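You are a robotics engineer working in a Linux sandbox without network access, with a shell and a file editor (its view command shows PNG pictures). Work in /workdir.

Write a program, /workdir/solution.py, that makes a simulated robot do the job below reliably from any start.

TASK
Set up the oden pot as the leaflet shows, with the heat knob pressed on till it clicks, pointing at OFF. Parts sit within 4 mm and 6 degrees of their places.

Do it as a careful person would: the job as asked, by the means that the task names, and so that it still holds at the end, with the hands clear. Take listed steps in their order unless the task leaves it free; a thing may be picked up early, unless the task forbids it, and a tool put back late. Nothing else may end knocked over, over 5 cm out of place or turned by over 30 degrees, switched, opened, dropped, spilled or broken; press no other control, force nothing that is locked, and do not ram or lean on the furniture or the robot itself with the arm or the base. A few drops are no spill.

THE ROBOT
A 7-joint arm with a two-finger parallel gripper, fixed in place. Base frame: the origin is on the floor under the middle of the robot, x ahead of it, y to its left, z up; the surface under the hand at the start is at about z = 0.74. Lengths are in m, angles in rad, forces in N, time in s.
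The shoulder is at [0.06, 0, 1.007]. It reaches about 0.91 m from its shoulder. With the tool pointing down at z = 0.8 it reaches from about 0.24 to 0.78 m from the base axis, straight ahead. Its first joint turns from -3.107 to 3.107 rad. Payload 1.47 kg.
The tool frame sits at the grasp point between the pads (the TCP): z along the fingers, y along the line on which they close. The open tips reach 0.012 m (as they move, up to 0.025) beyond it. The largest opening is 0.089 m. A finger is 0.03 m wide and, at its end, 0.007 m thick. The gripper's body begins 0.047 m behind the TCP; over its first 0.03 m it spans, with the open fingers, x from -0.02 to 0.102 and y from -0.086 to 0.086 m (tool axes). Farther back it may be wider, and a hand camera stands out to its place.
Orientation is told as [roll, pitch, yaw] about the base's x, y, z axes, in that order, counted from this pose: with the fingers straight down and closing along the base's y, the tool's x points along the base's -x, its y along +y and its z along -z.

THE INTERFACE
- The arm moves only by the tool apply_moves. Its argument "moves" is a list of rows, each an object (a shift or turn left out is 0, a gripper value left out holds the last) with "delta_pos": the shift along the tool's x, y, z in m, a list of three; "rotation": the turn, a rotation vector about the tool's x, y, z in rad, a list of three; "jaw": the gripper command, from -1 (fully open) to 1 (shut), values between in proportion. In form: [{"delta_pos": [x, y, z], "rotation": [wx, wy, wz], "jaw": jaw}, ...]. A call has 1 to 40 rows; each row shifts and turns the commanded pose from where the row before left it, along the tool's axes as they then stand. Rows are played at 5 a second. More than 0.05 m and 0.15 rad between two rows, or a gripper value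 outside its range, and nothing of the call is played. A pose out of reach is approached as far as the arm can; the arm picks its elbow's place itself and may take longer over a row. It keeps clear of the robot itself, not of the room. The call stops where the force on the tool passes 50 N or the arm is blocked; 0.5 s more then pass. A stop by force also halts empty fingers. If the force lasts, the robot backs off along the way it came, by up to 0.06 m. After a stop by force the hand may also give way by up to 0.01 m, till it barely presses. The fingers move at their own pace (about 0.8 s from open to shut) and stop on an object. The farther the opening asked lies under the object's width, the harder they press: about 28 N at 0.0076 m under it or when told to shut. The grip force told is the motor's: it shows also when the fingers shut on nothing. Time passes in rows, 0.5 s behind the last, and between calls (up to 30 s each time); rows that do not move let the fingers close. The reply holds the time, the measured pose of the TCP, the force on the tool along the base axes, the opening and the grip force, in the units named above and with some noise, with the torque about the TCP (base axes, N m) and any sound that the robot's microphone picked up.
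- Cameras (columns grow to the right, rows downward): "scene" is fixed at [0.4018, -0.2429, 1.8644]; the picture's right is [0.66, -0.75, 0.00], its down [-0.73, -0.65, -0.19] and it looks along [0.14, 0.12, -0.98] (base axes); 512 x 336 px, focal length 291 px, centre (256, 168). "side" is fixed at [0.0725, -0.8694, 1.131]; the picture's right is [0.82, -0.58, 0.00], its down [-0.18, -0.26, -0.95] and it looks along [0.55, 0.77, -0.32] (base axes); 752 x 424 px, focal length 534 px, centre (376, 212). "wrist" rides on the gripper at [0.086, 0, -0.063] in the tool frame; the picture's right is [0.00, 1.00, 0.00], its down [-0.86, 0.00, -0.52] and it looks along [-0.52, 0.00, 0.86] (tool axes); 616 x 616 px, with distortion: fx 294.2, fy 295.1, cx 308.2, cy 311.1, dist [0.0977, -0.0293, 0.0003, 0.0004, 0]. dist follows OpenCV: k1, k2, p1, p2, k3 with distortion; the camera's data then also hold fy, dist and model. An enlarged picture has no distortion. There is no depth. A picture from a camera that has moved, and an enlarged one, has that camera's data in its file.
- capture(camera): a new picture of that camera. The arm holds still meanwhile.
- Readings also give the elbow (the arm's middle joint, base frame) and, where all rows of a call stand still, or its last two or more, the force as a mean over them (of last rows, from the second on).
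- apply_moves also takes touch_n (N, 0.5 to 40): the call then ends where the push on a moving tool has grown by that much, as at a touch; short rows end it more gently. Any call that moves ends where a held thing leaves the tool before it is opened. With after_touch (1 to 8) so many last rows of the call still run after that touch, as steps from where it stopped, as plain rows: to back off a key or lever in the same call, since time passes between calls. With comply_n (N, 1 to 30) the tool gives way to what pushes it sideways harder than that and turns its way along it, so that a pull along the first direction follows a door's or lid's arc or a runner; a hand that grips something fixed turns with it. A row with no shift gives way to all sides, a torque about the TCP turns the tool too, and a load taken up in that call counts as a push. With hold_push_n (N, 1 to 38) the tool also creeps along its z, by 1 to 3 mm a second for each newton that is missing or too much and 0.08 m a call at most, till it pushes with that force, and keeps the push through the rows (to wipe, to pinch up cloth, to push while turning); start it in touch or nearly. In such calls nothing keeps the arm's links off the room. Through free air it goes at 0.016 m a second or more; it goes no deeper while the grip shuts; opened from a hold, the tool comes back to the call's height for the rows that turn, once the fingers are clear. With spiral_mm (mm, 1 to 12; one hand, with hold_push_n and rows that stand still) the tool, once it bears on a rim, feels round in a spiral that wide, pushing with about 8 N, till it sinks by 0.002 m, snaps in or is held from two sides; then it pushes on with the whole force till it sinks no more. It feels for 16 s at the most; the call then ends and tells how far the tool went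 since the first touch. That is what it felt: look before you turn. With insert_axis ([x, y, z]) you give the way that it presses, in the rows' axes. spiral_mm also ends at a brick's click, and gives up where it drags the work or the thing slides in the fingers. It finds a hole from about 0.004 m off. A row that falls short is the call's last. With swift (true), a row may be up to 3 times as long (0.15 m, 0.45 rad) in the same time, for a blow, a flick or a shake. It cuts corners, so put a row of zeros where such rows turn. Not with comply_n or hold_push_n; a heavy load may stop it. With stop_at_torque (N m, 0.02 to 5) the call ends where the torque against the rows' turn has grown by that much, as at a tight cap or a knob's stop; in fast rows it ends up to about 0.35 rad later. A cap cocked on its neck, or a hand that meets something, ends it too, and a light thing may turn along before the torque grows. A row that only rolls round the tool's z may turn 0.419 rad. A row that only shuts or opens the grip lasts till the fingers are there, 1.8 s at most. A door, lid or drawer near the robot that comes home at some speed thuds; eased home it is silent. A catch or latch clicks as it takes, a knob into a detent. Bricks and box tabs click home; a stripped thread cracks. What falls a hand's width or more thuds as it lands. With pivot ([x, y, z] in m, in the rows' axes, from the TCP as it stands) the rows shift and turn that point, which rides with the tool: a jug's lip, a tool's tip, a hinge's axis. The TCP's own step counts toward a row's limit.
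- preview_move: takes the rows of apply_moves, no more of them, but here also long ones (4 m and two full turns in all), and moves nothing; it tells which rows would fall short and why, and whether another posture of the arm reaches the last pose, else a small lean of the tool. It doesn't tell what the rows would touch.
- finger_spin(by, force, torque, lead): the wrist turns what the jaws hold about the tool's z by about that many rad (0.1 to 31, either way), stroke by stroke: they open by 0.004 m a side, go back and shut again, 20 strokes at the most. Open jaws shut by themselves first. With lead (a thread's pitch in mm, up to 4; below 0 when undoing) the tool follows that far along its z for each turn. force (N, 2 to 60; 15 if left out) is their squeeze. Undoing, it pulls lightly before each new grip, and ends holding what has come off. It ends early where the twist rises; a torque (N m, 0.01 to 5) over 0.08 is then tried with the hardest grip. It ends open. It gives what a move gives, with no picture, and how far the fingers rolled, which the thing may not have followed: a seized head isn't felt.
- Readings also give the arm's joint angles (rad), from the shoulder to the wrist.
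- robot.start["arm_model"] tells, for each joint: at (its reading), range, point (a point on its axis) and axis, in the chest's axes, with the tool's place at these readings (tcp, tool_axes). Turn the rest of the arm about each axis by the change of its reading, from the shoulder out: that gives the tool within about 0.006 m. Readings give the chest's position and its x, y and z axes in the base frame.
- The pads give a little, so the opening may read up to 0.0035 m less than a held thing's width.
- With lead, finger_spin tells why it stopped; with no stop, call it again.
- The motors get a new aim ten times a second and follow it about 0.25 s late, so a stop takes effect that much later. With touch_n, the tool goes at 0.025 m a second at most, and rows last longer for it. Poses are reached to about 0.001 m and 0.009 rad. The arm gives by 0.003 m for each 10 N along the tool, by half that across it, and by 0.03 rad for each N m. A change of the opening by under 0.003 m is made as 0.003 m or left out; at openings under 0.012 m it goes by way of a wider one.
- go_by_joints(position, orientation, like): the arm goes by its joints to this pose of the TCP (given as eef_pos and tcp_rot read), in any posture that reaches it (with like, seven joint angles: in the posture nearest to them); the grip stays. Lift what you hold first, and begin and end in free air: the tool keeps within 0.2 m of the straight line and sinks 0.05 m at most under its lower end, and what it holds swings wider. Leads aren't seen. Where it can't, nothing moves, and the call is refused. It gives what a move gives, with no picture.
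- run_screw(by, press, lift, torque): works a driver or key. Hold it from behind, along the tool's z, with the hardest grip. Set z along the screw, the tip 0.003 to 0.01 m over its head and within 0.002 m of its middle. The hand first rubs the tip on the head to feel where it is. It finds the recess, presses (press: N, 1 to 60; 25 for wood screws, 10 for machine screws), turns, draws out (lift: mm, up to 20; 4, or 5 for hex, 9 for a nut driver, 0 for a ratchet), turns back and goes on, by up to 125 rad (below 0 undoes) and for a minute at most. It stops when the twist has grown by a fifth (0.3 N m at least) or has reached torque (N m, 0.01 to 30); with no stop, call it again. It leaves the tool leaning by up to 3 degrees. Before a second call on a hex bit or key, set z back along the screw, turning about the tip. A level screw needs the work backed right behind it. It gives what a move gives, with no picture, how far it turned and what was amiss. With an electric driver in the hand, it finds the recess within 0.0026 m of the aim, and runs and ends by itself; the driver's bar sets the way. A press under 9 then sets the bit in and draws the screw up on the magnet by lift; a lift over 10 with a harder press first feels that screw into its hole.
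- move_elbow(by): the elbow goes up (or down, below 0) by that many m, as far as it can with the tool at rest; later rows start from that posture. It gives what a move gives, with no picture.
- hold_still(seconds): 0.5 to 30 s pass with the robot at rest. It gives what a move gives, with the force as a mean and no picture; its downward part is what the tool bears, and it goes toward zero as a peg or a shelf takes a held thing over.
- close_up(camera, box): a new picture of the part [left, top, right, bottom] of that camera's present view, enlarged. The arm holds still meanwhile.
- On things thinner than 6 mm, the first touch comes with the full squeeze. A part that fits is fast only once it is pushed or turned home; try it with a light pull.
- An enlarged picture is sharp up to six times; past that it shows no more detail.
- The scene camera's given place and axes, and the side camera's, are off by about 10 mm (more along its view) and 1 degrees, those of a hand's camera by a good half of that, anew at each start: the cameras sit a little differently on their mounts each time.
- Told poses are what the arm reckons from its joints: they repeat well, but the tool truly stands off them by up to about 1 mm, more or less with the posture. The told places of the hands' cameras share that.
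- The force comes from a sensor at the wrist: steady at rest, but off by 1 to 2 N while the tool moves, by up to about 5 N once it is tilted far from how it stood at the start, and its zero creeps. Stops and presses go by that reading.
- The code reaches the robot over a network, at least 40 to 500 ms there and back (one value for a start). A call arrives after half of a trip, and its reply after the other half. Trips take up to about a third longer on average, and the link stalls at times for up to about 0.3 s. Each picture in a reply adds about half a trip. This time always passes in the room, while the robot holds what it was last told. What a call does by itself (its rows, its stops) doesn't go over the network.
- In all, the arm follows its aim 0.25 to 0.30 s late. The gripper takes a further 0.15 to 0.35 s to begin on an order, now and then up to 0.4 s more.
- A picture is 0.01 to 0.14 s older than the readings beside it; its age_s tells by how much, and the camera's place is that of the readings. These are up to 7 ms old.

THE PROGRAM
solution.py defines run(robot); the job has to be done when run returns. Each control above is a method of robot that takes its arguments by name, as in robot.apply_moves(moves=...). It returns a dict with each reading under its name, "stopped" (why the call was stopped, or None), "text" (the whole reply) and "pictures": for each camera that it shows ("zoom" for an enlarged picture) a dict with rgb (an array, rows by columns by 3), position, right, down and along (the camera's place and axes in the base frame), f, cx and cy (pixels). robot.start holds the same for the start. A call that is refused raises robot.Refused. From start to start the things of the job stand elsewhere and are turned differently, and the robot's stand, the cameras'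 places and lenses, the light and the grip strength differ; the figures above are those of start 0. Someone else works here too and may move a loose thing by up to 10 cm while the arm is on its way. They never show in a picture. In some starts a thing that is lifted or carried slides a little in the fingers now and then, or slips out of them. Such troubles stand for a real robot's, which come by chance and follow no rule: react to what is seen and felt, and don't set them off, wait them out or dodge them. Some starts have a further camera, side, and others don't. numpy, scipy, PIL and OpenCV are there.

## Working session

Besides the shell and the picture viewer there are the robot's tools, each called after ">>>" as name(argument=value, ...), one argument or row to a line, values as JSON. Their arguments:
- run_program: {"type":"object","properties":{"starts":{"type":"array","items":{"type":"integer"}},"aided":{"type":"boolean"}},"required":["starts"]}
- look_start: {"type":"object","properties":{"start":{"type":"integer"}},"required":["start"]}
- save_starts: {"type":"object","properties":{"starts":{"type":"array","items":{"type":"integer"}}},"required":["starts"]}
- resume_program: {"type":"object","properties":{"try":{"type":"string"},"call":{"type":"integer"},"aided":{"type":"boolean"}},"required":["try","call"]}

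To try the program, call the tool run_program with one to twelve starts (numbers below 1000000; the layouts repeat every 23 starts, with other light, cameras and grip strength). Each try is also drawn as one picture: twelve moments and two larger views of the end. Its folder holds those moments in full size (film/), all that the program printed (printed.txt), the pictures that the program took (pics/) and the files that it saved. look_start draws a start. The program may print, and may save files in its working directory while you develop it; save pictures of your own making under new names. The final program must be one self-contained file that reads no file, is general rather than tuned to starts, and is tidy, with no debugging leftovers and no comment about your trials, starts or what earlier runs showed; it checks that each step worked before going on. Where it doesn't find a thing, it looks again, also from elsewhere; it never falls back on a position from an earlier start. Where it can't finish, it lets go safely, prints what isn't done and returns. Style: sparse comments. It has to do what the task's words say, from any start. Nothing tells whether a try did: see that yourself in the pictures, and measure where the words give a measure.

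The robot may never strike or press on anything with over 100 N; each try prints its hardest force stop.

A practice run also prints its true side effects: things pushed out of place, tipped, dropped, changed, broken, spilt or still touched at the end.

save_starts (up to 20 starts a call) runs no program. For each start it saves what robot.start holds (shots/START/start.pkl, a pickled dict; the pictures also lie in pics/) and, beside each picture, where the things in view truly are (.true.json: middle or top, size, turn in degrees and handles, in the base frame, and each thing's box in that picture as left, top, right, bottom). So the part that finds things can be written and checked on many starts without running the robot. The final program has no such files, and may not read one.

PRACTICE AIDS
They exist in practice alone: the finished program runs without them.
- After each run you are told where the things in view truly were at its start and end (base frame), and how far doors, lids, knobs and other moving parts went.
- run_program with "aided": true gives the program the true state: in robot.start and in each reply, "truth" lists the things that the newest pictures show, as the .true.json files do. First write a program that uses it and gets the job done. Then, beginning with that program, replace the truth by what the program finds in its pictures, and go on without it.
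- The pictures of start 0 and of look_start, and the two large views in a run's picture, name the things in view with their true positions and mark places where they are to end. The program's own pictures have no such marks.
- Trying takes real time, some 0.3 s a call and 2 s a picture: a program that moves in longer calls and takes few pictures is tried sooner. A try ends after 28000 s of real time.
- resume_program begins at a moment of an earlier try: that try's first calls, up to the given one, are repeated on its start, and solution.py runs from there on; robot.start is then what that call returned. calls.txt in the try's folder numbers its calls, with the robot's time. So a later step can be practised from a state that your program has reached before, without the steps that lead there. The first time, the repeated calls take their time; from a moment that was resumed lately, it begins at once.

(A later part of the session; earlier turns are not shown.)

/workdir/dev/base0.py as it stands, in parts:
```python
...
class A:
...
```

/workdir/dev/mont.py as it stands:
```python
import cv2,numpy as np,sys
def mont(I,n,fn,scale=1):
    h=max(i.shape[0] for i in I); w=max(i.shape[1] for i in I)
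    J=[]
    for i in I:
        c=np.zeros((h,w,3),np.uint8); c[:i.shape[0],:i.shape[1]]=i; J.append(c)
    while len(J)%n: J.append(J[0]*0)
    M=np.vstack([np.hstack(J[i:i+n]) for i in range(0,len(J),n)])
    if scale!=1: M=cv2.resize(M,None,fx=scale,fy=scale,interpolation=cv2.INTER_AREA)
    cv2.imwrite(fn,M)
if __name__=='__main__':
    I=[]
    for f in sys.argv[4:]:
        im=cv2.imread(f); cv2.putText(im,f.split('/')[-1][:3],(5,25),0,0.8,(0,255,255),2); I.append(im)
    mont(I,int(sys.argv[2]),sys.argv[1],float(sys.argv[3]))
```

View /workdir/pics/a.png

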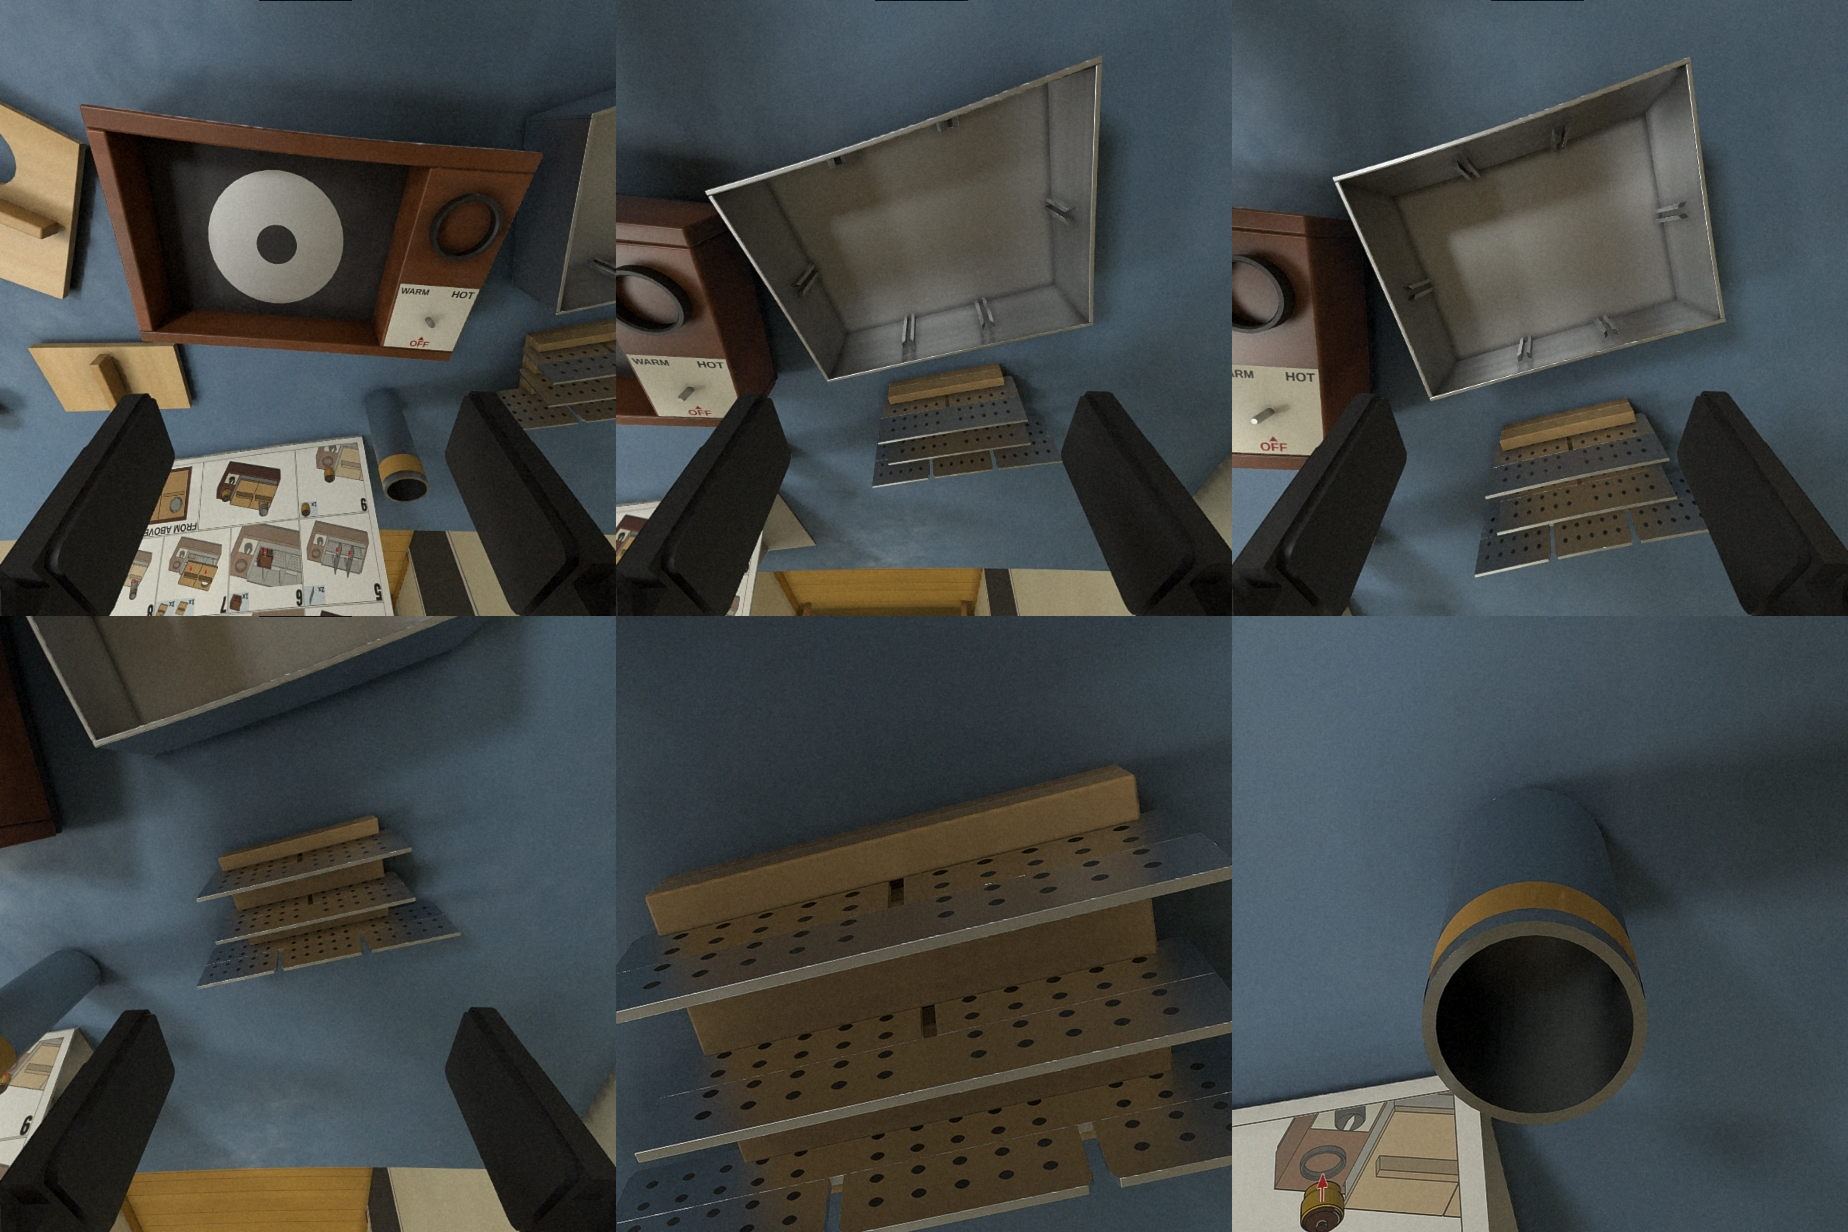

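View /workdir/pics/b.png

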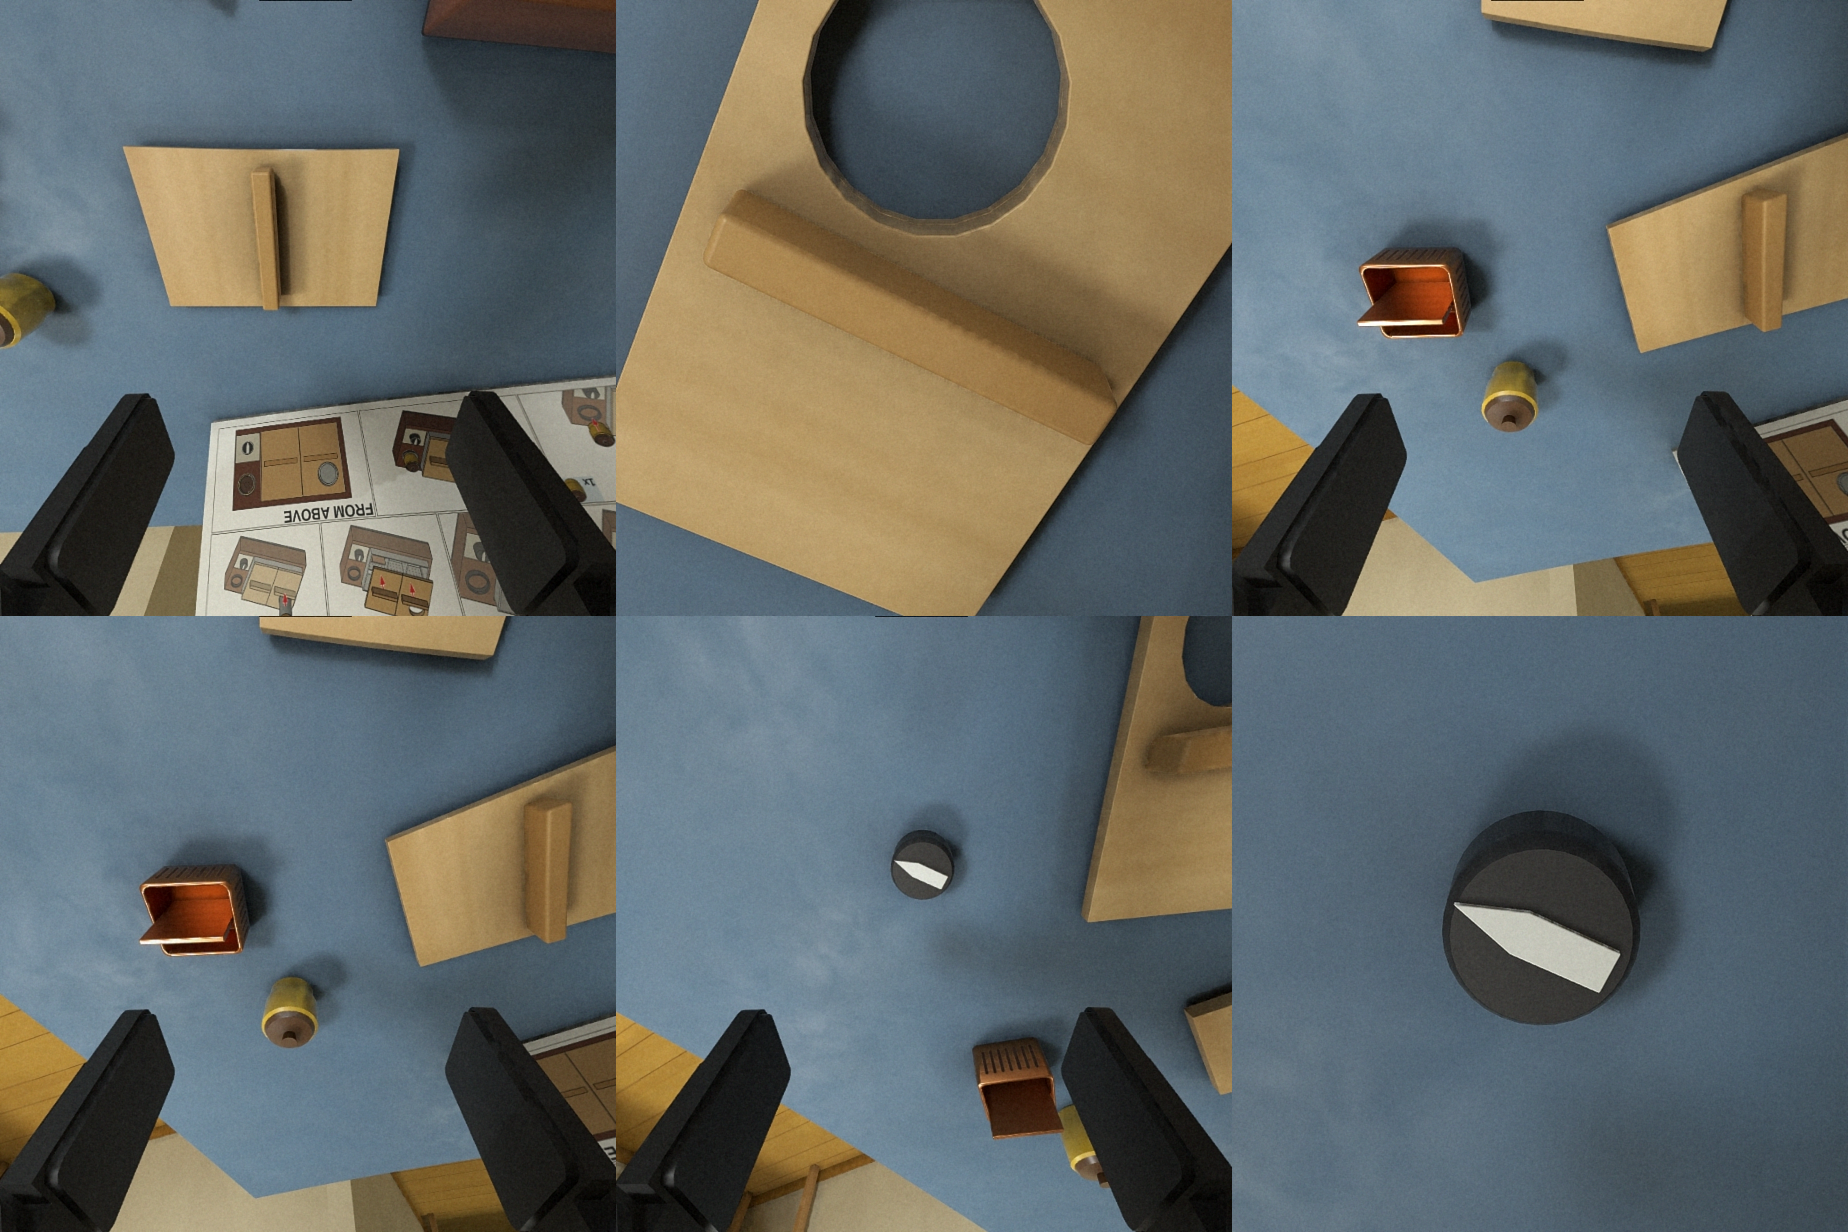

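```bash
cd /workdir; python3 - <<'E'
import pickle,numpy as np
np.set_printoptions(precision=4,suppress=True,linewidth=150)
from scipy.spatial.transform import Rotation as Rot
for s in (0,3,9):
    d=pickle.load(open(f'shots/{s}/start.pkl','rb')); m=d['arm_model']
    q=np.array(m['at']); P=np.array(m['point'],float); A=np.array(m['axis'],float); t=np.array(m['tcp']); R=np.array(m['tool_axes']).T
    for i in range(7):
        Ri=Rot.from_rotvec(-q[i]*A[i]/np.linalg.norm(A[i])).as_matrix()
        P[i+1:]=(P[i+1:]-P[i])@Ri.T+P[i]; A[i+1:]=A[i+1:]@Ri.T; t=Ri@(t-P[i])+P[i]; R=Ri@R
    print(np.hstack([P,A]),t,R.ravel())
for s in range(23):
    d=pickle.load(open(f'shots/{s}/start.pkl','rb')); w=d['pictures']['wrist']
    R=Rot.from_euler('xyz',d['tcp_rot']).as_matrix()@np.diag([-1,1,-1.])
    C=np.array([w['right'],w['down'],w['along']]).T
    print(s,R.T@(w['position']-d['eef_pos']),(R.T@C).T.ravel(),w['f'],w['fy'],w['cx'],w['cy'],w['dist'][:2],d['width'])
E
```

```text
[[ 0.06    0.      0.      0.      0.      1.    ]
 [ 0.06    0.      0.     -0.      1.      0.    ]
 [ 0.06    0.      0.293   0.0001  0.0001  1.    ]
 [ 0.1125  0.0001  0.293  -0.0001  1.      0.0001]
 [ 0.0351 -0.      0.6354  0.0001 -0.0001  1.    ]
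 [ 0.0351 -0.      0.6354 -0.      1.      0.0002]
 [-0.0409  0.      0.7324  0.0001 -0.0001  1.    ]] [-0.0408  0.0001  0.8822] [-1.      0.0001  0.0001 -0.0001 -1.     -0.0001  0.0001 -0.0001  1.    ]
[[ 0.06    0.      0.      0.      0.      1.    ]
 [ 0.06    0.      0.      0.0001  1.      0.    ]
 [ 0.0599 -0.      0.293  -0.0001  0.      1.    ]
 [ 0.1125 -0.      0.2931  0.0001  1.      0.    ]
 [ 0.035   0.      0.6356 -0.0002  0.      1.    ]
 [ 0.035   0.      0.6356  0.0002  1.     -0.    ]
 [-0.041   0.0001  0.7326 -0.0002  0.0001  1.    ]] [-0.0411  0.0001  0.8824] [-1.     -0.0002 -0.0002  0.0002 -1.      0.0001 -0.0002  0.0001  1.    ]
[[ 0.06    0.      0.      0.      0.      1.    ]
 [ 0.06    0.      0.     -0.      1.      0.    ]
 [ 0.06   -0.      0.293   0.     -0.      1.    ]
 [ 0.1125  0.      0.293   0.      1.     -0.    ]
 [ 0.035   0.      0.6356  0.0001  0.      1.    ]
 [ 0.035   0.      0.6356  0.      1.      0.    ]
 [-0.041   0.      0.7326 -0.     -0.0001  1.    ]] [-0.0409  0.      0.8824] [-1.     -0.     -0.      0.     -1.     -0.0001 -0.     -0.0001  1.    ]
0 [ 0.087  -0.0004 -0.0634] [ 0.0012  1.     -0.0002 -0.8556  0.001  -0.5176 -0.5177  0.0008  0.8556] 294.2 295.1 308.2 311.1 [ 0.0977 -0.0293] 0.0889
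1 [ 0.0862 -0.0007 -0.0639] [ 0.0011  1.     -0.     -0.8556  0.0009 -0.5175 -0.5175  0.0006  0.8556] 294.2 295.1 308.2 311.1 [ 0.0977 -0.0293] 0.0888
2 [ 0.0869  0.0001 -0.0636] [ 0.0006  1.      0.0005 -0.8543  0.0007 -0.5199 -0.5199 -0.0001  0.8543] 294.2 295.1 308.2 311.1 [ 0.0977 -0.0293] 0.0888
3 [ 0.0865  0.0001 -0.0636] [ 0.0013  1.      0.0008 -0.8554  0.0016 -0.5179 -0.5179  0.      0.8554] 294.2 295.1 308.2 311.1 [ 0.0977 -0.0293] 0.0889
4 [ 0.0863  0.0005 -0.0637] [-0.0013  1.      0.0013 -0.8555 -0.0005 -0.5177 -0.5177 -0.0017  0.8555] 294.2 295.1 308.2 311.1 [ 0.0977 -0.0293] 0.0888
5 [ 0.0869 -0.0004 -0.0637] [ 0.001   1.      0.0003 -0.8563  0.001  -0.5165 -0.5165  0.0002  0.8563] 294.2 295.1 308.2 311.1 [ 0.0977 -0.0293] 0.0888
6 [ 0.087   0.0006 -0.0637] [ 0.0009  1.     -0.0006 -0.8543  0.0005 -0.5198 -0.5198  0.001   0.8543] 294.2 295.1 308.2 311.1 [ 0.0977 -0.0293] 0.0888
7 [ 0.0855  0.0005 -0.0639] [ 0.0012  1.      0.001  -0.856   0.0015 -0.5169 -0.5169 -0.0003  0.8561] 294.2 295.1 308.2 311.1 [ 0.0977 -0.0293] 0.0887
8 [ 0.0865  0.0002 -0.0636] [ 0.0002  1.     -0.0011 -0.8562 -0.0004 -0.5166 -0.5166  0.0012  0.8562] 294.2 295.1 308.2 311.1 [ 0.0977 -0.0293] 0.0889
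9 [ 0.0864 -0.0003 -0.0635] [-0.0002  1.     -0.0007 -0.8568 -0.0005 -0.5157 -0.5157  0.0007  0.8568] 294.2 295.1 308.2 311.1 [ 0.0977 -0.0293] 0.0888
10 [ 0.0855  0.0003 -0.0636] [ 0.0003  1.      0.0006 -0.8551  0.0007 -0.5185 -0.5185 -0.0004  0.8551] 294.2 295.1 308.2 311.1 [ 0.0977 -0.0293] 0.0888
11 [ 0.0862 -0.001  -0.0637] [-0.0005  1.      0.0007 -0.8556 -0.0001 -0.5178 -0.5178 -0.0009  0.8556] 294.2 295.1 308.2 311.1 [ 0.0977 -0.0293] 0.0888
12 [ 0.0862  0.0008 -0.0636] [-0.0001  1.      0.002  -0.856   0.001  -0.517  -0.517  -0.0018  0.856 ] 294.2 295.1 308.2 311.1 [ 0.0977 -0.0293] 0.0887
13 [ 0.0861 -0.0008 -0.0636] [ 0.001   1.     -0.0001 -0.8558  0.0009 -0.5173 -0.5173  0.0006  0.8558] 294.2 295.1 308.2 311.1 [ 0.0977 -0.0293] 0.0888
14 [ 0.0858  0.0001 -0.0638] [-0.0009  1.     -0.0014 -0.8565 -0.0015 -0.516  -0.516   0.0007  0.8565] 294.2 295.1 308.2 311.1 [ 0.0977 -0.0293] 0.0888
15 [ 0.0867  0.0004 -0.0635] [-0.0017  1.     -0.0001 -0.8552 -0.0016 -0.5183 -0.5183 -0.0008  0.8552] 294.2 295.1 308.2 311.1 [ 0.0977 -0.0293] 0.0888
16 [ 0.0859  0.0006 -0.0637] [-0.0012  1.     -0.0023 -0.8565 -0.0021 -0.5162 -0.5162  0.0013  0.8565] 294.2 295.1 308.2 311.1 [ 0.0977 -0.0293] 0.0887
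17 [ 0.0869 -0.0002 -0.0636] [-0.0013  1.     -0.0003 -0.8556 -0.0013 -0.5176 -0.5176 -0.0003  0.8556] 294.2 295.1 308.2 311.1 [ 0.0977 -0.0293] 0.0888
18 [ 0.0865  0.0005 -0.0634] [-0.0001  1.     -0.002  -0.8551 -0.0011 -0.5185 -0.5185  0.0016  0.8551] 294.2 295.1 308.2 311.1 [ 0.0977 -0.0293] 0.0888
19 [ 0.0863 -0.0008 -0.0633] [ 0.0014  1.     -0.0013 -0.8553  0.0006 -0.5182 -0.5182  0.0018  0.8552] 294.2 295.1 308.2 311.1 [ 0.0977 -0.0293] 0.0888
20 [ 0.0867  0.0001 -0.0636] [-0.0001  1.      0.0002 -0.8562  0.0001 -0.5168 -0.5168 -0.0002  0.8562] 294.2 295.1 308.2 311.1 [ 0.0977 -0.0293] 0.0889
21 [ 0.0867 -0.0005 -0.0633] [-0.0018  1.     -0.0006 -0.8549 -0.0019 -0.5187 -0.5187 -0.0004  0.8549] 294.2 295.1 308.2 311.1 [ 0.0977 -0.0293] 0.0889
22 [ 0.0887  0.0004 -0.0624] [ 0.0001  1.      0.0012 -0.8554  0.0008 -0.518  -0.518  -0.001   0.8554] 294.2 295.1 308.2 311.1 [ 0.0977 -0.0293] 0.0887
```

```bash
cd /workdir; cat > dev/base1.py <<'E'
import numpy as np, pickle, time
from scipy.spatial.transform import Rotation as Rot
np.set_printoptions(precision=4,suppress=True,linewidth=170)
R0=np.diag([-1.,1,-1])
def rv(v): return Rot.from_rotvec(v).as_matrix()
def Rz(a): return rv([0,0,a])
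def pose_of(r): return np.array(r['eef_pos'],float), Rot.from_euler('xyz',r['tcp_rot']).as_matrix()@R0
JP=np.array([[.06,0,0],[.06,0,0],[.06,0,.293],[.1125,0,.293],[.035,0,.6356],[.035,0,.6356],[-.041,0,.7326]])+[0,0,1.007]
JA=np.array([[0,0,1.],[0,1,0]]*3+[[0,0,1]])
T0=np.array([-.041,0,.8824+1.007]); TR0=np.diag([-1.,-1,1])
def fk(q,jac=False):
    R=np.eye(3);t=np.zeros(3);P=[];A=[]
    for i in range(7):
        P.append(R@JP[i]+t);A.append(R@JA[i]); R=R@rv(JA[i]*q[i]); t=P[-1]-R@JP[i]
    p=R@T0+t
    if jac:
        P=np.array(P);A=np.array(A); return p,R@TR0,np.vstack([np.cross(A,p-P).T,A.T])
    return p,R@TR0
def ik(p,R):
    az=np.arctan2(p[1],p[0]-.06); q=np.array([az,.3,0,1.4,0,1.4,0])
    R1=fk(q)[1]; M=R1.T@R; q[6]=np.arctan2(M[1,0]-M[0,1],M[0,0]+M[1,1])
    for it in range(80):
        pp,RR,J=fk(q,True); e=np.r_[p-pp,Rot.from_matrix(R@RR.T).as_rotvec()]
        if np.abs(e).max()<1e-5: return q
        J[:,2]=0; d=J.T@np.linalg.solve(J@J.T+1e-5*np.eye(6),e); q+=d*min(1,.3/np.abs(d).max()); q[3]=max(q[3],.42)
    return None
def tool(head,tilt=0,az=0):
    return rv(np.array([np.sin(az),-np.cos(az),0])*tilt)@Rz(head+np.pi)@R0
class A:
    def __init__(s,robot):
        s.r=robot; s.last=robot.start; s.p,s.R=pose_of(robot.start); s.log=[]
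    def rows(s,p,R,step=0.045,ang=0.14,jaw=None):
        w=Rot.from_matrix(s.R.T@R).as_rotvec()
        n=int(max(1,np.ceil(np.linalg.norm(p-s.p)/step),np.ceil(np.linalg.norm(w)/ang)))
        out=[];Rc=s.R
        for i in range(n):
            d={'delta_pos':(Rc.T@(p-s.p)/n).tolist(),'rotation':(w/n).tolist()}
            if jaw is not None: d['jaw']=jaw
            out.append(d);Rc=Rc@rv(w/n)
        return out
    def rep(s,tag,r,p,R):
        s.last=r; s.p,s.R=pose_of(r)
        print(tag,np.round((s.p-p)*1000,1),np.round(Rot.from_matrix(s.R@R.T).as_rotvec(),3),r['stopped'],r['joint angles'],r['force'],r['width'],r['t'])
    def go(s,p,R,jaw=None,step=0.045,**k):
        p=np.array(p,float)
        rows=s.rows(p,R,jaw=jaw,step=step)
        for i in range(0,len(rows),40):
            r=s.r.apply_moves(moves=rows[i:i+40],**k)
        s.rep('go',r,p,R)
        return r
    def goj(s,p,R):
        p=np.array(p,float); q=ik(p,R)
        if q is None: print('no ik',p); return None
        try: r=s.r.go_by_joints(position=p.tolist(),orientation=Rot.from_matrix(R@R0).as_euler('xyz').tolist(),like=q.tolist())
        except s.r.Refused as e: print('refused',e,q); return None
        s.rep('goj',r,p,R); 
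        if np.abs(q-r['joint angles']).max()>0.05: print('   wanted',q)
        return r
    def jaw(s,j):
        r=s.r.apply_moves(moves=[{'jaw':j},{},{}]); s.rep('jaw %.2f'%j,r,s.p,s.R); return r
    def snap(s,tag,zooms=()):
        r=s.r.capture(camera='wrist'); s.log.append((tag,s.last_small(),r))
        for b in zooms:
            z=s.r.close_up(camera='wrist',box=[int(x) for x in b]); s.log.append((tag+'z',s.last_small(),z))
        return r
    def last_small(s): return {k:v for k,v in s.last.items() if k!='pictures'}
    def save(s): pickle.dump(s.log,open('log.pkl','wb'))
E
cat dev/base1.py > solution.py; cat >> solution.py <<'E'
def run(robot):
    a=A(robot)
    T={t['name']:t for t in robot.start['truth']}
    def view(tag,c,dist,head,tilt=0,taz=0,half=100):
        R=tool(head,tilt,taz)
        d=np.array([-0.35,0,0.94]); cam=c-R@d*dist
        p=cam-R@np.array([0.086,0,-0.063])
        if a.goj(p,R) is None: return
        robot.hold_still(seconds=0.5)
        a.snap(tag,[(308-half,254-half,308+half,254+half)])
    def at(name,off=(0,0,0)):
        t=T[name]; return np.array(t['centre'])+Rz(np.radians(t['yaw']))@np.array(off,float)
    H=at('oden heater')
    view('heater',H,.32,0,half=200); view('heater',H,.32,1.57,half=200); view('heater',H,.32,-1.57,half=200); view('heater',H,.32,2.7,half=200)
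    view('heater',H,.30,0,.35,np.pi,half=200); view('heater',H,.30,1.57,.4,-1.57,half=200)
    S=at('oden heater',(.115,-.045,.03))
    view('shaft',S,.16,0,half=80); view('shaft',S,.16,2.0,half=50); view('shaft',S,.18,-1.57,.4,1.57,half=50)
    S=at('oden heater',(.115,.045,.03))
    view('ring',S,.16,0,half=80); view('ring',S,.18,-1.57,.4,1.57,half=70)
    P=at('inner pan')
    for h in (0.3,1.8,-1.2): view('pan',P,.27,h,half=180)
    view('pan',at('inner pan',(0.108,0,0.01)),.19,np.radians(T['inner pan']['yaw'])+np.pi,half=60)
    view('pan',at('inner pan',(0.036,0.078,0.01)),.2,np.radians(T['inner pan']['yaw'])+2*np.pi-1.57-0.3,half=60)
    a.goj([.5,0,1.05],tool(0))
    for j in (-0.5,0,0.5,0.8,1,-1):
        a.jaw(j); a.snap('jaw')
    a.go([.5,0,1.0],tool(1.5)); a.go([.5,-.3,1.0],tool(-1.5)); a.go([.5,.3,1.0],tool(0.5)); a.go([.5,0,1.0],tool(0))
    a.save()
E
```

```text
(no output)
```

>>> run_program(
  starts=[21],
  aided=true,
)

```text
start 21: the program ran to its end; ended at 124 s after 81 calls; force stops 0; side effects: none; picture: runs/005_start21/film.png
truly, at the start (base frame, m): oden heater middle [0.512, -0.111, 0.781], turned -87.0 degrees; inner pan middle [0.5, 0.187, 0.775], turned -88.0 degrees; long divider middle [0.734, 0.14, 0.778], turned -116.0 degrees; short divider middle [0.669, 0.171, 0.778], turned -116.0 degrees; short divider middle [0.702, 0.156, 0.778], turned -116.0 degrees; tofu basket middle [0.687, -0.558, 0.768], turned 131.0 degrees; pierced lid middle [0.395, -0.401, 0.758], turned -64.0 degrees; plain lid middle [0.62, -0.408, 0.758], turned 0.0 degrees; sake warmer middle [0.735, -0.158, 0.802], turned -24.0 degrees; mustard pot middle [0.741, -0.47, 0.767], turned -150.0 degrees; heat knob middle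 [0.5, -0.56, 0.75], turned -116.0 degrees
truly, at the end (base frame, m): oden heater middle [0.512, -0.111, 0.781], turned -87.0 degrees; inner pan middle [0.5, 0.187, 0.775], turned -88.0 degrees; long divider middle [0.734, 0.14, 0.778], turned -116.0 degrees; short divider middle [0.669, 0.171, 0.778], turned -116.0 degrees; short divider middle [0.702, 0.156, 0.778], turned -116.0 degrees; tofu basket middle [0.687, -0.558, 0.768], turned 131.0 degrees; pierced lid middle [0.395, -0.401, 0.758], turned -64.0 degrees; plain lid middle [0.62, -0.408, 0.758], turned 0.0 degrees; sake warmer middle [0.735, -0.158, 0.802], turned -24.0 degrees; mustard pot middle [0.741, -0.47, 0.767], turned -150.0 degrees; heat knob middle [0.5, -0.56, 0.75], turned -116.0 degrees; divider stand middle [0.7, 0.157, 0.752], turned -116.0 degrees
[-0.485, 0.25, 0.047, 1.93, -0.014, 0.965, -0.433] [0.0, 0.1, -0.1] 0.0889 55.2
goj [ 0.1 -0.4 -0.1] [ 0.    -0.003 -0.001] None [-0.546, 0.513, -0.054, 1.487, 0.361, 1.386, 0.862] [0.5, 0.1, -0.1] 0.0889 59.9
   wanted [-0.5864  0.5135  0.      1.4876  0.3368  1.3811  0.8792]
goj [-0.7  0.1 -0.2] [0.002 0.001 0.001] None [0.398, 0.056, 0.002, 1.979, 0.002, 1.105, 0.099] [0.3, -0.4, 0.2] 0.0889 64.3
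goj [ 0.5 -0.4  0.1] [ 0.004  0.001 -0.   ] None [0.365, 0.037, 0.054, 2.002, 0.002, 1.103, -1.382] [0.1, -0.1, 0.0] 0.0889 69.2
   wanted [ 0.4193  0.0356  0.      2.0031 -0.      1.1029 -1.3807]
goj [ 0.  -0.1  0. ] [-0.001 -0.003 -0.001] None [0.367, 0.03, 0.017, 2.011, -0.003, 1.1, 1.587] [0.2, 0.0, 0.0] 0.0889 75.7
goj [ 0.1 -0.5 -0.2] [ 0.     0.    -0.003] None [0.192, 0.012, -0.059, 2.231, 0.002, 0.901, -1.471] [0.3, -0.1, -0.2] 0.0889 82.3
   wanted [ 0.1333  0.0111  0.      2.2296  0.      0.9008 -1.4724]
goj [ 0.4 -0.1  0.1] [ 0.     0.    -0.001] None [0.26, 0.335, 0.014, 1.775, -0.005, 1.031, -2.601] [0.3, -0.1, -0.3] 0.0889 86.8
goj [-0.5 -0.4  0. ] [-0.    -0.002 -0.002] None [0.101, -0.138, -0.094, 1.953, -0.012, 1.325, 0.012] [0.4, 0.0, -0.2] 0.0889 93.0
   wanted [-0.     -0.1342  0.      1.9491  0.      1.3267  0.    ]
jaw -0.50 [0.1 0.2 0. ] [-0.    -0.     0.002] None [0.101, -0.138, -0.094, 1.951, -0.014, 1.325, 0.01] [0.2, -0.1, -0.1] 0.0669 94.9
jaw 0.00 [ 0.   0.  -0.1] [0. 0. 0.] None [0.101, -0.138, -0.094, 1.951, -0.014, 1.325, 0.01] [0.3, -0.1, 0.1] 0.0448 97.4
jaw 0.50 [0. 0. 0.] [0. 0. 0.] None [0.101, -0.138, -0.094, 1.951, -0.014, 1.325, 0.01] [0.0, 0.0, -0.3] 0.022 99.7
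jaw 0.80 [0. 0. 0.] [0. 0. 0.] None [0.101, -0.138, -0.094, 1.951, -0.014, 1.325, 0.01] [0.2, -0.1, -0.3] 0.008 102.4
jaw 1.00 [0. 0. 0.] [0. 0. 0.] None [0.101, -0.138, -0.094, 1.951, -0.012, 1.325, 0.01] [0.1, -0.2, -0.1] 0.0 104.7
jaw -1.00 [0. 0. 0.] [0. 0. 0.] None [0.101, -0.138, -0.094, 1.951, -0.014, 1.325, 0.01] [0.3, 0.1, -0.1] 0.0889 108.0
go [-0.1 -0.4  0.6] [-0.002  0.005 -0.   ] None [0.178, -0.117, -0.169, 2.07, -0.023, 1.192, -1.484] [-0.2, -0.2, 0.0] 0.0889 111.6
go [-0.2  0.1 -0.8] [ 0.007 -0.002 -0.001] None [-0.258, 0.208, -0.38, 1.707, 0.087, 1.246, 0.841] [-0.2, 0.2, -0.2] 0.0889 116.9
go [ 0.   0.4 -2.3] [-0.004 -0.002  0.003] None [0.38, 0.201, 0.244, 1.712, -0.054, 1.237, 0.136] [0.1, -0.3, 0.1] 0.0889 120.7
go [-1.1  1.4  0.9] [-0.004  0.    -0.002] None [0.059, -0.122, -0.052, 2.079, -0.01, 1.185, 0.014] [-0.1, 0.1, -0.2] 0.0889 123.8
```

```bash
cd /workdir; head -22 runs/005_start21/printed.txt | cut -c1-200; python3 - <<'E'
import pickle,sys,cv2,numpy as np
sys.path.insert(0,'dev')
from mont import mont
from base1 import *
L=pickle.load(open('runs/005_start21/log.pkl','rb'))
im=lambda i:list(L[i][2]['pictures'].values())[0]['rgb'][:,:,::-1].copy()
print([(i,l[0]) for i,l in enumerate(L)])
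for l in L[::2]:
    w=list(l[2]['pictures'].values())[0]; p,R=pose_of(l[1]); C=np.array([w['right'],w['down'],w['along']]).T
    print(R.T@(w['position']-p),(R.T@C).T.ravel()[[0,2,6]], w['age_s'])
mont([im(i) for i in (13,15,17,21,29,31)],3,'pics/a.png')
E
```

```text
goj [ 0.5  0.6 -0.2] [-0.     0.002  0.002] None [-0.464, 0.047, 0.243, 1.838, -0.012, 1.258, -0.218] [-0.1, -0.1, -0.3] 0.0889 3.6
   wanted [-0.2282  0.0425  0.      1.8417 -0.      1.2574 -0.2282]
goj [-0.5  0.1 -0.2] [0.    0.    0.003] None [-0.161, -0.061, -0.024, 1.96, -0.002, 1.243, -1.756] [0.1, 0.0, 0.0] 0.0889 8.5
goj [ 0.1 -0.5  0.1] [ 0.003 -0.002 -0.003] None [-0.255, -0.017, -0.042, 1.911, 0.003, 1.248, 1.274] [0.1, 0.1, -0.1] 0.0889 15.1
goj [ 0.  -0.5 -0.1] [ 0.    -0.002 -0.001] None [-0.199, -0.129, -0.03, 2.033, -0.003, 1.236, -2.925] [-0.2, 0.1, -0.1] 0.0889 23.0
goj [ 0.5  0.1 -0.3] [-0.     0.004  0.   ] None [-0.162, 0.651, -0.017, 1.059, -0.052, 1.78, -0.18] [0.6, -0.1, -0.2] 0.0889 29.3
goj [-0.1  0.8  0.1] [-0.003 -0.001 -0.001] None [0.145, -0.023, 0.024, 2.07, -0.428, 1.197, -1.22] [-0.5, 0.1, 0.1] 0.0889 33.7
goj [-0.2 -0.6 -0.5] [-0.     0.003  0.   ] None [-0.211, 0.01, -0.326, 2.239, 0.002, 0.895, -0.539] [0.1, -0.3, -0.2] 0.0889 38.0
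   wanted [-0.5372  0.0066  0.      2.242   0.      0.8931 -0.5372]
goj [ 0.1 -0.1  0.2] [-0.004  0.     0.001] None [-0.45, 0.164, -0.093, 2.047, 0.014, 0.93, -2.55] [0.1, 0.2, -0.1] 0.0889 43.6
   wanted [-0.5407  0.1627  0.      2.048  -0.      0.9308 -2.5407]
goj [ 0.2 -0.4  0.2] [-0.004  0.002  0.   ] None [-0.639, 0.279, -0.049, 1.826, 0.326, 1.312, 0.754] [0.5, 0.3, -0.2] 0.0889 50.5
goj [0.5 0.5 0.1] [0.002 0.003 0.002] None [-0.485, 0.25, 0.047, 1.93, -0.014, 0.965, -0.433] [0.0, 0.1, -0.1] 0.0889 55.2
goj [ 0.1 -0.4 -0.1] [ 0.    -0.003 -0.001] None [-0.546, 0.513, -0.054, 1.487, 0.361, 1.386, 0.862] [0.5, 0.1, -0.1] 0.0889 59.9
   wanted [-0.5864  0.5135  0.      1.4876  0.3368  1.3811  0.8792]
goj [-0.7  0.1 -0.2] [0.002 0.001 0.001] None [0.398, 0.056, 0.002, 1.979, 0.002, 1.105, 0.099] [0.3, -0.4, 0.2] 0.0889 64.3
goj [ 0.5 -0.4  0.1] [ 0.004  0.001 -0.   ] None [0.365, 0.037, 0.054, 2.002, 0.002, 1.103, -1.382] [0.1, -0.1, 0.0] 0.0889 69.2
   wanted [ 0.4193  0.0356  0.      2.0031 -0.      1.1029 -1.3807]
goj [ 0.  -0.1  0. ] [-0.001 -0.003 -0.001] None [0.367, 0.03, 0.017, 2.011, -0.003, 1.1, 1.587] [0.2, 0.0, 0.0] 0.0889 75.7
goj [ 0.1 -0.5 -0.2] [ 0.     0.    -0.003] None [0.192, 0.012, -0.059, 2.231, 0.002, 0.901, -1.471] [0.3, -0.1, -0.2] 0.0889 82.3
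   wanted [ 0.1333  0.0111  0.      2.2296  0.      0.9008 -1.4724]
goj [ 0.4 -0.1  0.1] [ 0.     0.    -0.001] None [0.26, 0.335, 0.014, 1.775, -0.005, 1.031, -2.601] [0.3, -0.1, -0.3] 0.0889 86.8
[(0, 'heater'), (1, 'heaterz'), (2, 'heater'), (3, 'heaterz'), (4, 'heater'), (5, 'heaterz'), (6, 'heater'), (7, 'heaterz'), (8, 'heater'), (9, 'heaterz'), (10, 'heater'), (11, 'heaterz'), (12, 'shaft'), (13, 'shaftz'), (14, 'shaft'), (15, 'shaftz'), (16, 'shaft'), (17, 'shaftz'), (18, 'ring'), (19, 'ringz'), (20, 'ring'), (21, 'ringz'), (22, 'pan'), (23, 'panz'), (24, 'pan'), (25, 'panz'), (26, 'pan'), (27, 'panz'), (28, 'pan'), (29, 'panz'), (30, 'pan'), (31, 'panz'), (32, 'jaw'), (33, 'jaw'), (34, 'jaw'), (35, 'jaw'), (36, 'jaw'), (37, 'jaw')]
[ 0.0854  0.0008 -0.0637] [-0.0036  0.0001 -0.515 ] 0.106
[ 0.0861 -0.0004 -0.0636] [-0.003  -0.0017 -0.5171] 0.078
[ 0.0863  0.0003 -0.0636] [ 0.0007  0.0009 -0.5175] 0.076
[ 0.0868 -0.0004 -0.0638] [-0.0029 -0.0014 -0.5178] 0.106
[ 0.085   0.0002 -0.064 ] [-0.0005  0.0015 -0.5147] 0.109
[ 0.0852  0.0002 -0.0634] [-0.0051  0.0011 -0.516 ] 0.107
[ 0.0858 -0.0001 -0.0642] [-0.002   0.001  -0.5152] 0.077
[ 0.0862 -0.0004 -0.0637] [-0.0037 -0.002  -0.5175] 0.094
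[ 0.0862  0.0005 -0.0635] [ 0.0015  0.0023 -0.5176] 0.102
[ 0.0853  0.0009 -0.0639] [-0.0037  0.0008 -0.5154] 0.101
[ 0.0861  0.0003 -0.0638] [ 0.0032  0.0012 -0.5165] 0.089
[ 0.0861  0.0002 -0.0641] [-0.0006 -0.0011 -0.5143] 0.105
[ 0.0861 -0.0004 -0.0634] [-0.0043 -0.0013 -0.5183] 0.087
[ 0.086   0.0007 -0.0636] [ 0.0002  0.0014 -0.5168] 0.102
[ 0.0864 -0.0006 -0.0637] [-0.0026 -0.0018 -0.5166] 0.101
[ 0.0869 -0.0005 -0.0635] [-0.004  -0.0004 -0.5183] 0.106
[ 0.0856  0.0005 -0.0634] [-0.0023  0.0003 -0.5164] 0.081
[ 0.0856  0.0005 -0.0635] [-0.0023  0.0003 -0.5164] 0.086
[ 0.0856  0.0005 -0.0635] [-0.0023  0.0003 -0.5164] 0.094
```

View /workdir/pics/a.png

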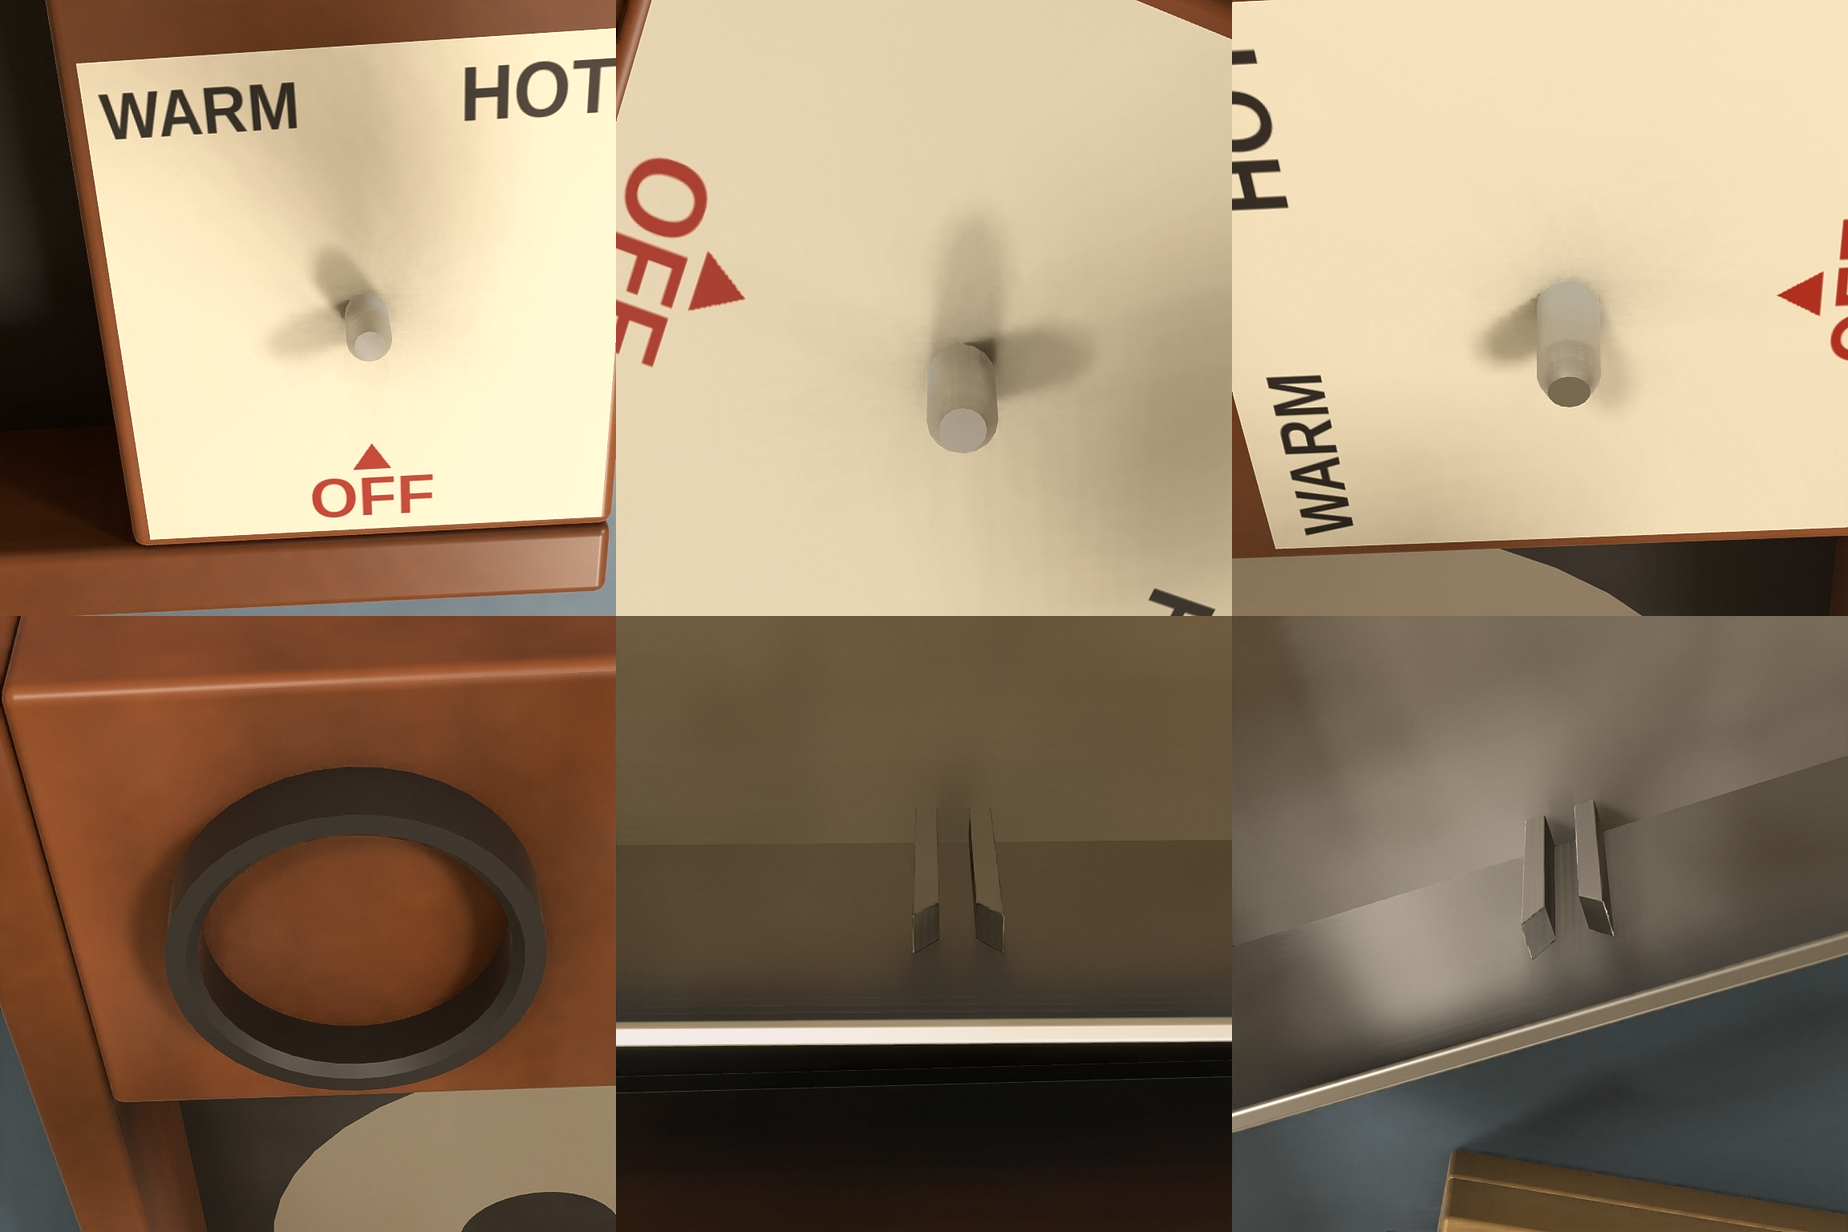

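```bash
cd /workdir; cat dev/base1.py > solution.py; cat >> solution.py <<'E'
def run(robot):
    a=A(robot)
    T={t['name']:t for t in robot.start['truth']}
    def view(tag,c,dist,head,tilt=0,taz=0,half=100):
        R=tool(head,tilt,taz)
        d=np.array([-0.35,0,0.94]); cam=c-R@d*dist
        p=cam-R@np.array([0.086,0,-0.063])
        if a.goj(p,R) is None: return
        a.last=robot.hold_still(seconds=0.5)
        a.snap(tag,[(308-half,254-half,308+half,254+half)])
    def at(name,off=(0,0,0)):
        t=T[name]; return np.array(t['centre'])+Rz(np.radians(t['yaw']))@np.array(off,float)
    H=at('oden heater')
    view('heater',H,.32,0,half=200); view('heater',H,.32,1.57,half=200); view('heater',H,.32,-1.57,half=200); view('heater',H,.32,2.7,half=200)
    view('heater',H,.30,0,.35,np.pi,half=200); view('heater',H,.30,1.57,.4,-1.57,half=200)
    S=at('oden heater',(.115,-.045,.03))
    view('heater',S,.16,0,half=100); view('heater',S,.16,2.0,half=100)
    P=at('inner pan')
    for h in (0.3,1.8,-1.2): view('pan',P,.27,h,half=180)
    D=at('long divider'); y=np.radians(T['long divider']['yaw'])
    view('rack',D,.25,y+1.57+np.pi-.7,.2,y+1.57,half=160); view('rack',D,.25,y,0.3,y+1.57,half=160); view('rack',D,.25,y+np.pi,0.3,y+1.57,half=160);view('rack',D,.25,y+1.57,0.6,y+1.57,half=160)
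    view('rack',D,.25,y+np.pi,0.4,y+.5,half=160)
    for n,d,h in (('pierced lid',.22,160),('plain lid',.22,160),('tofu basket',.17,80),('mustard pot',.17,70),('heat knob',.16,55),('sake warmer',.24,110)):
        c=at(n); az=np.arctan2(c[1],c[0]-.06); far=np.hypot(c[1],c[0]-.06)>.6
        view(n,c,d,az+1.57,.3*far,az,half=h); view(n,c,d,az-1.57,.3*far,az,half=h); view(n,c,d+.03,az+2.6,.4,az,half=h)
    a.goj([.55,0,1.05],tool(0))
    a.save()
E
```

```text
(no output)
```

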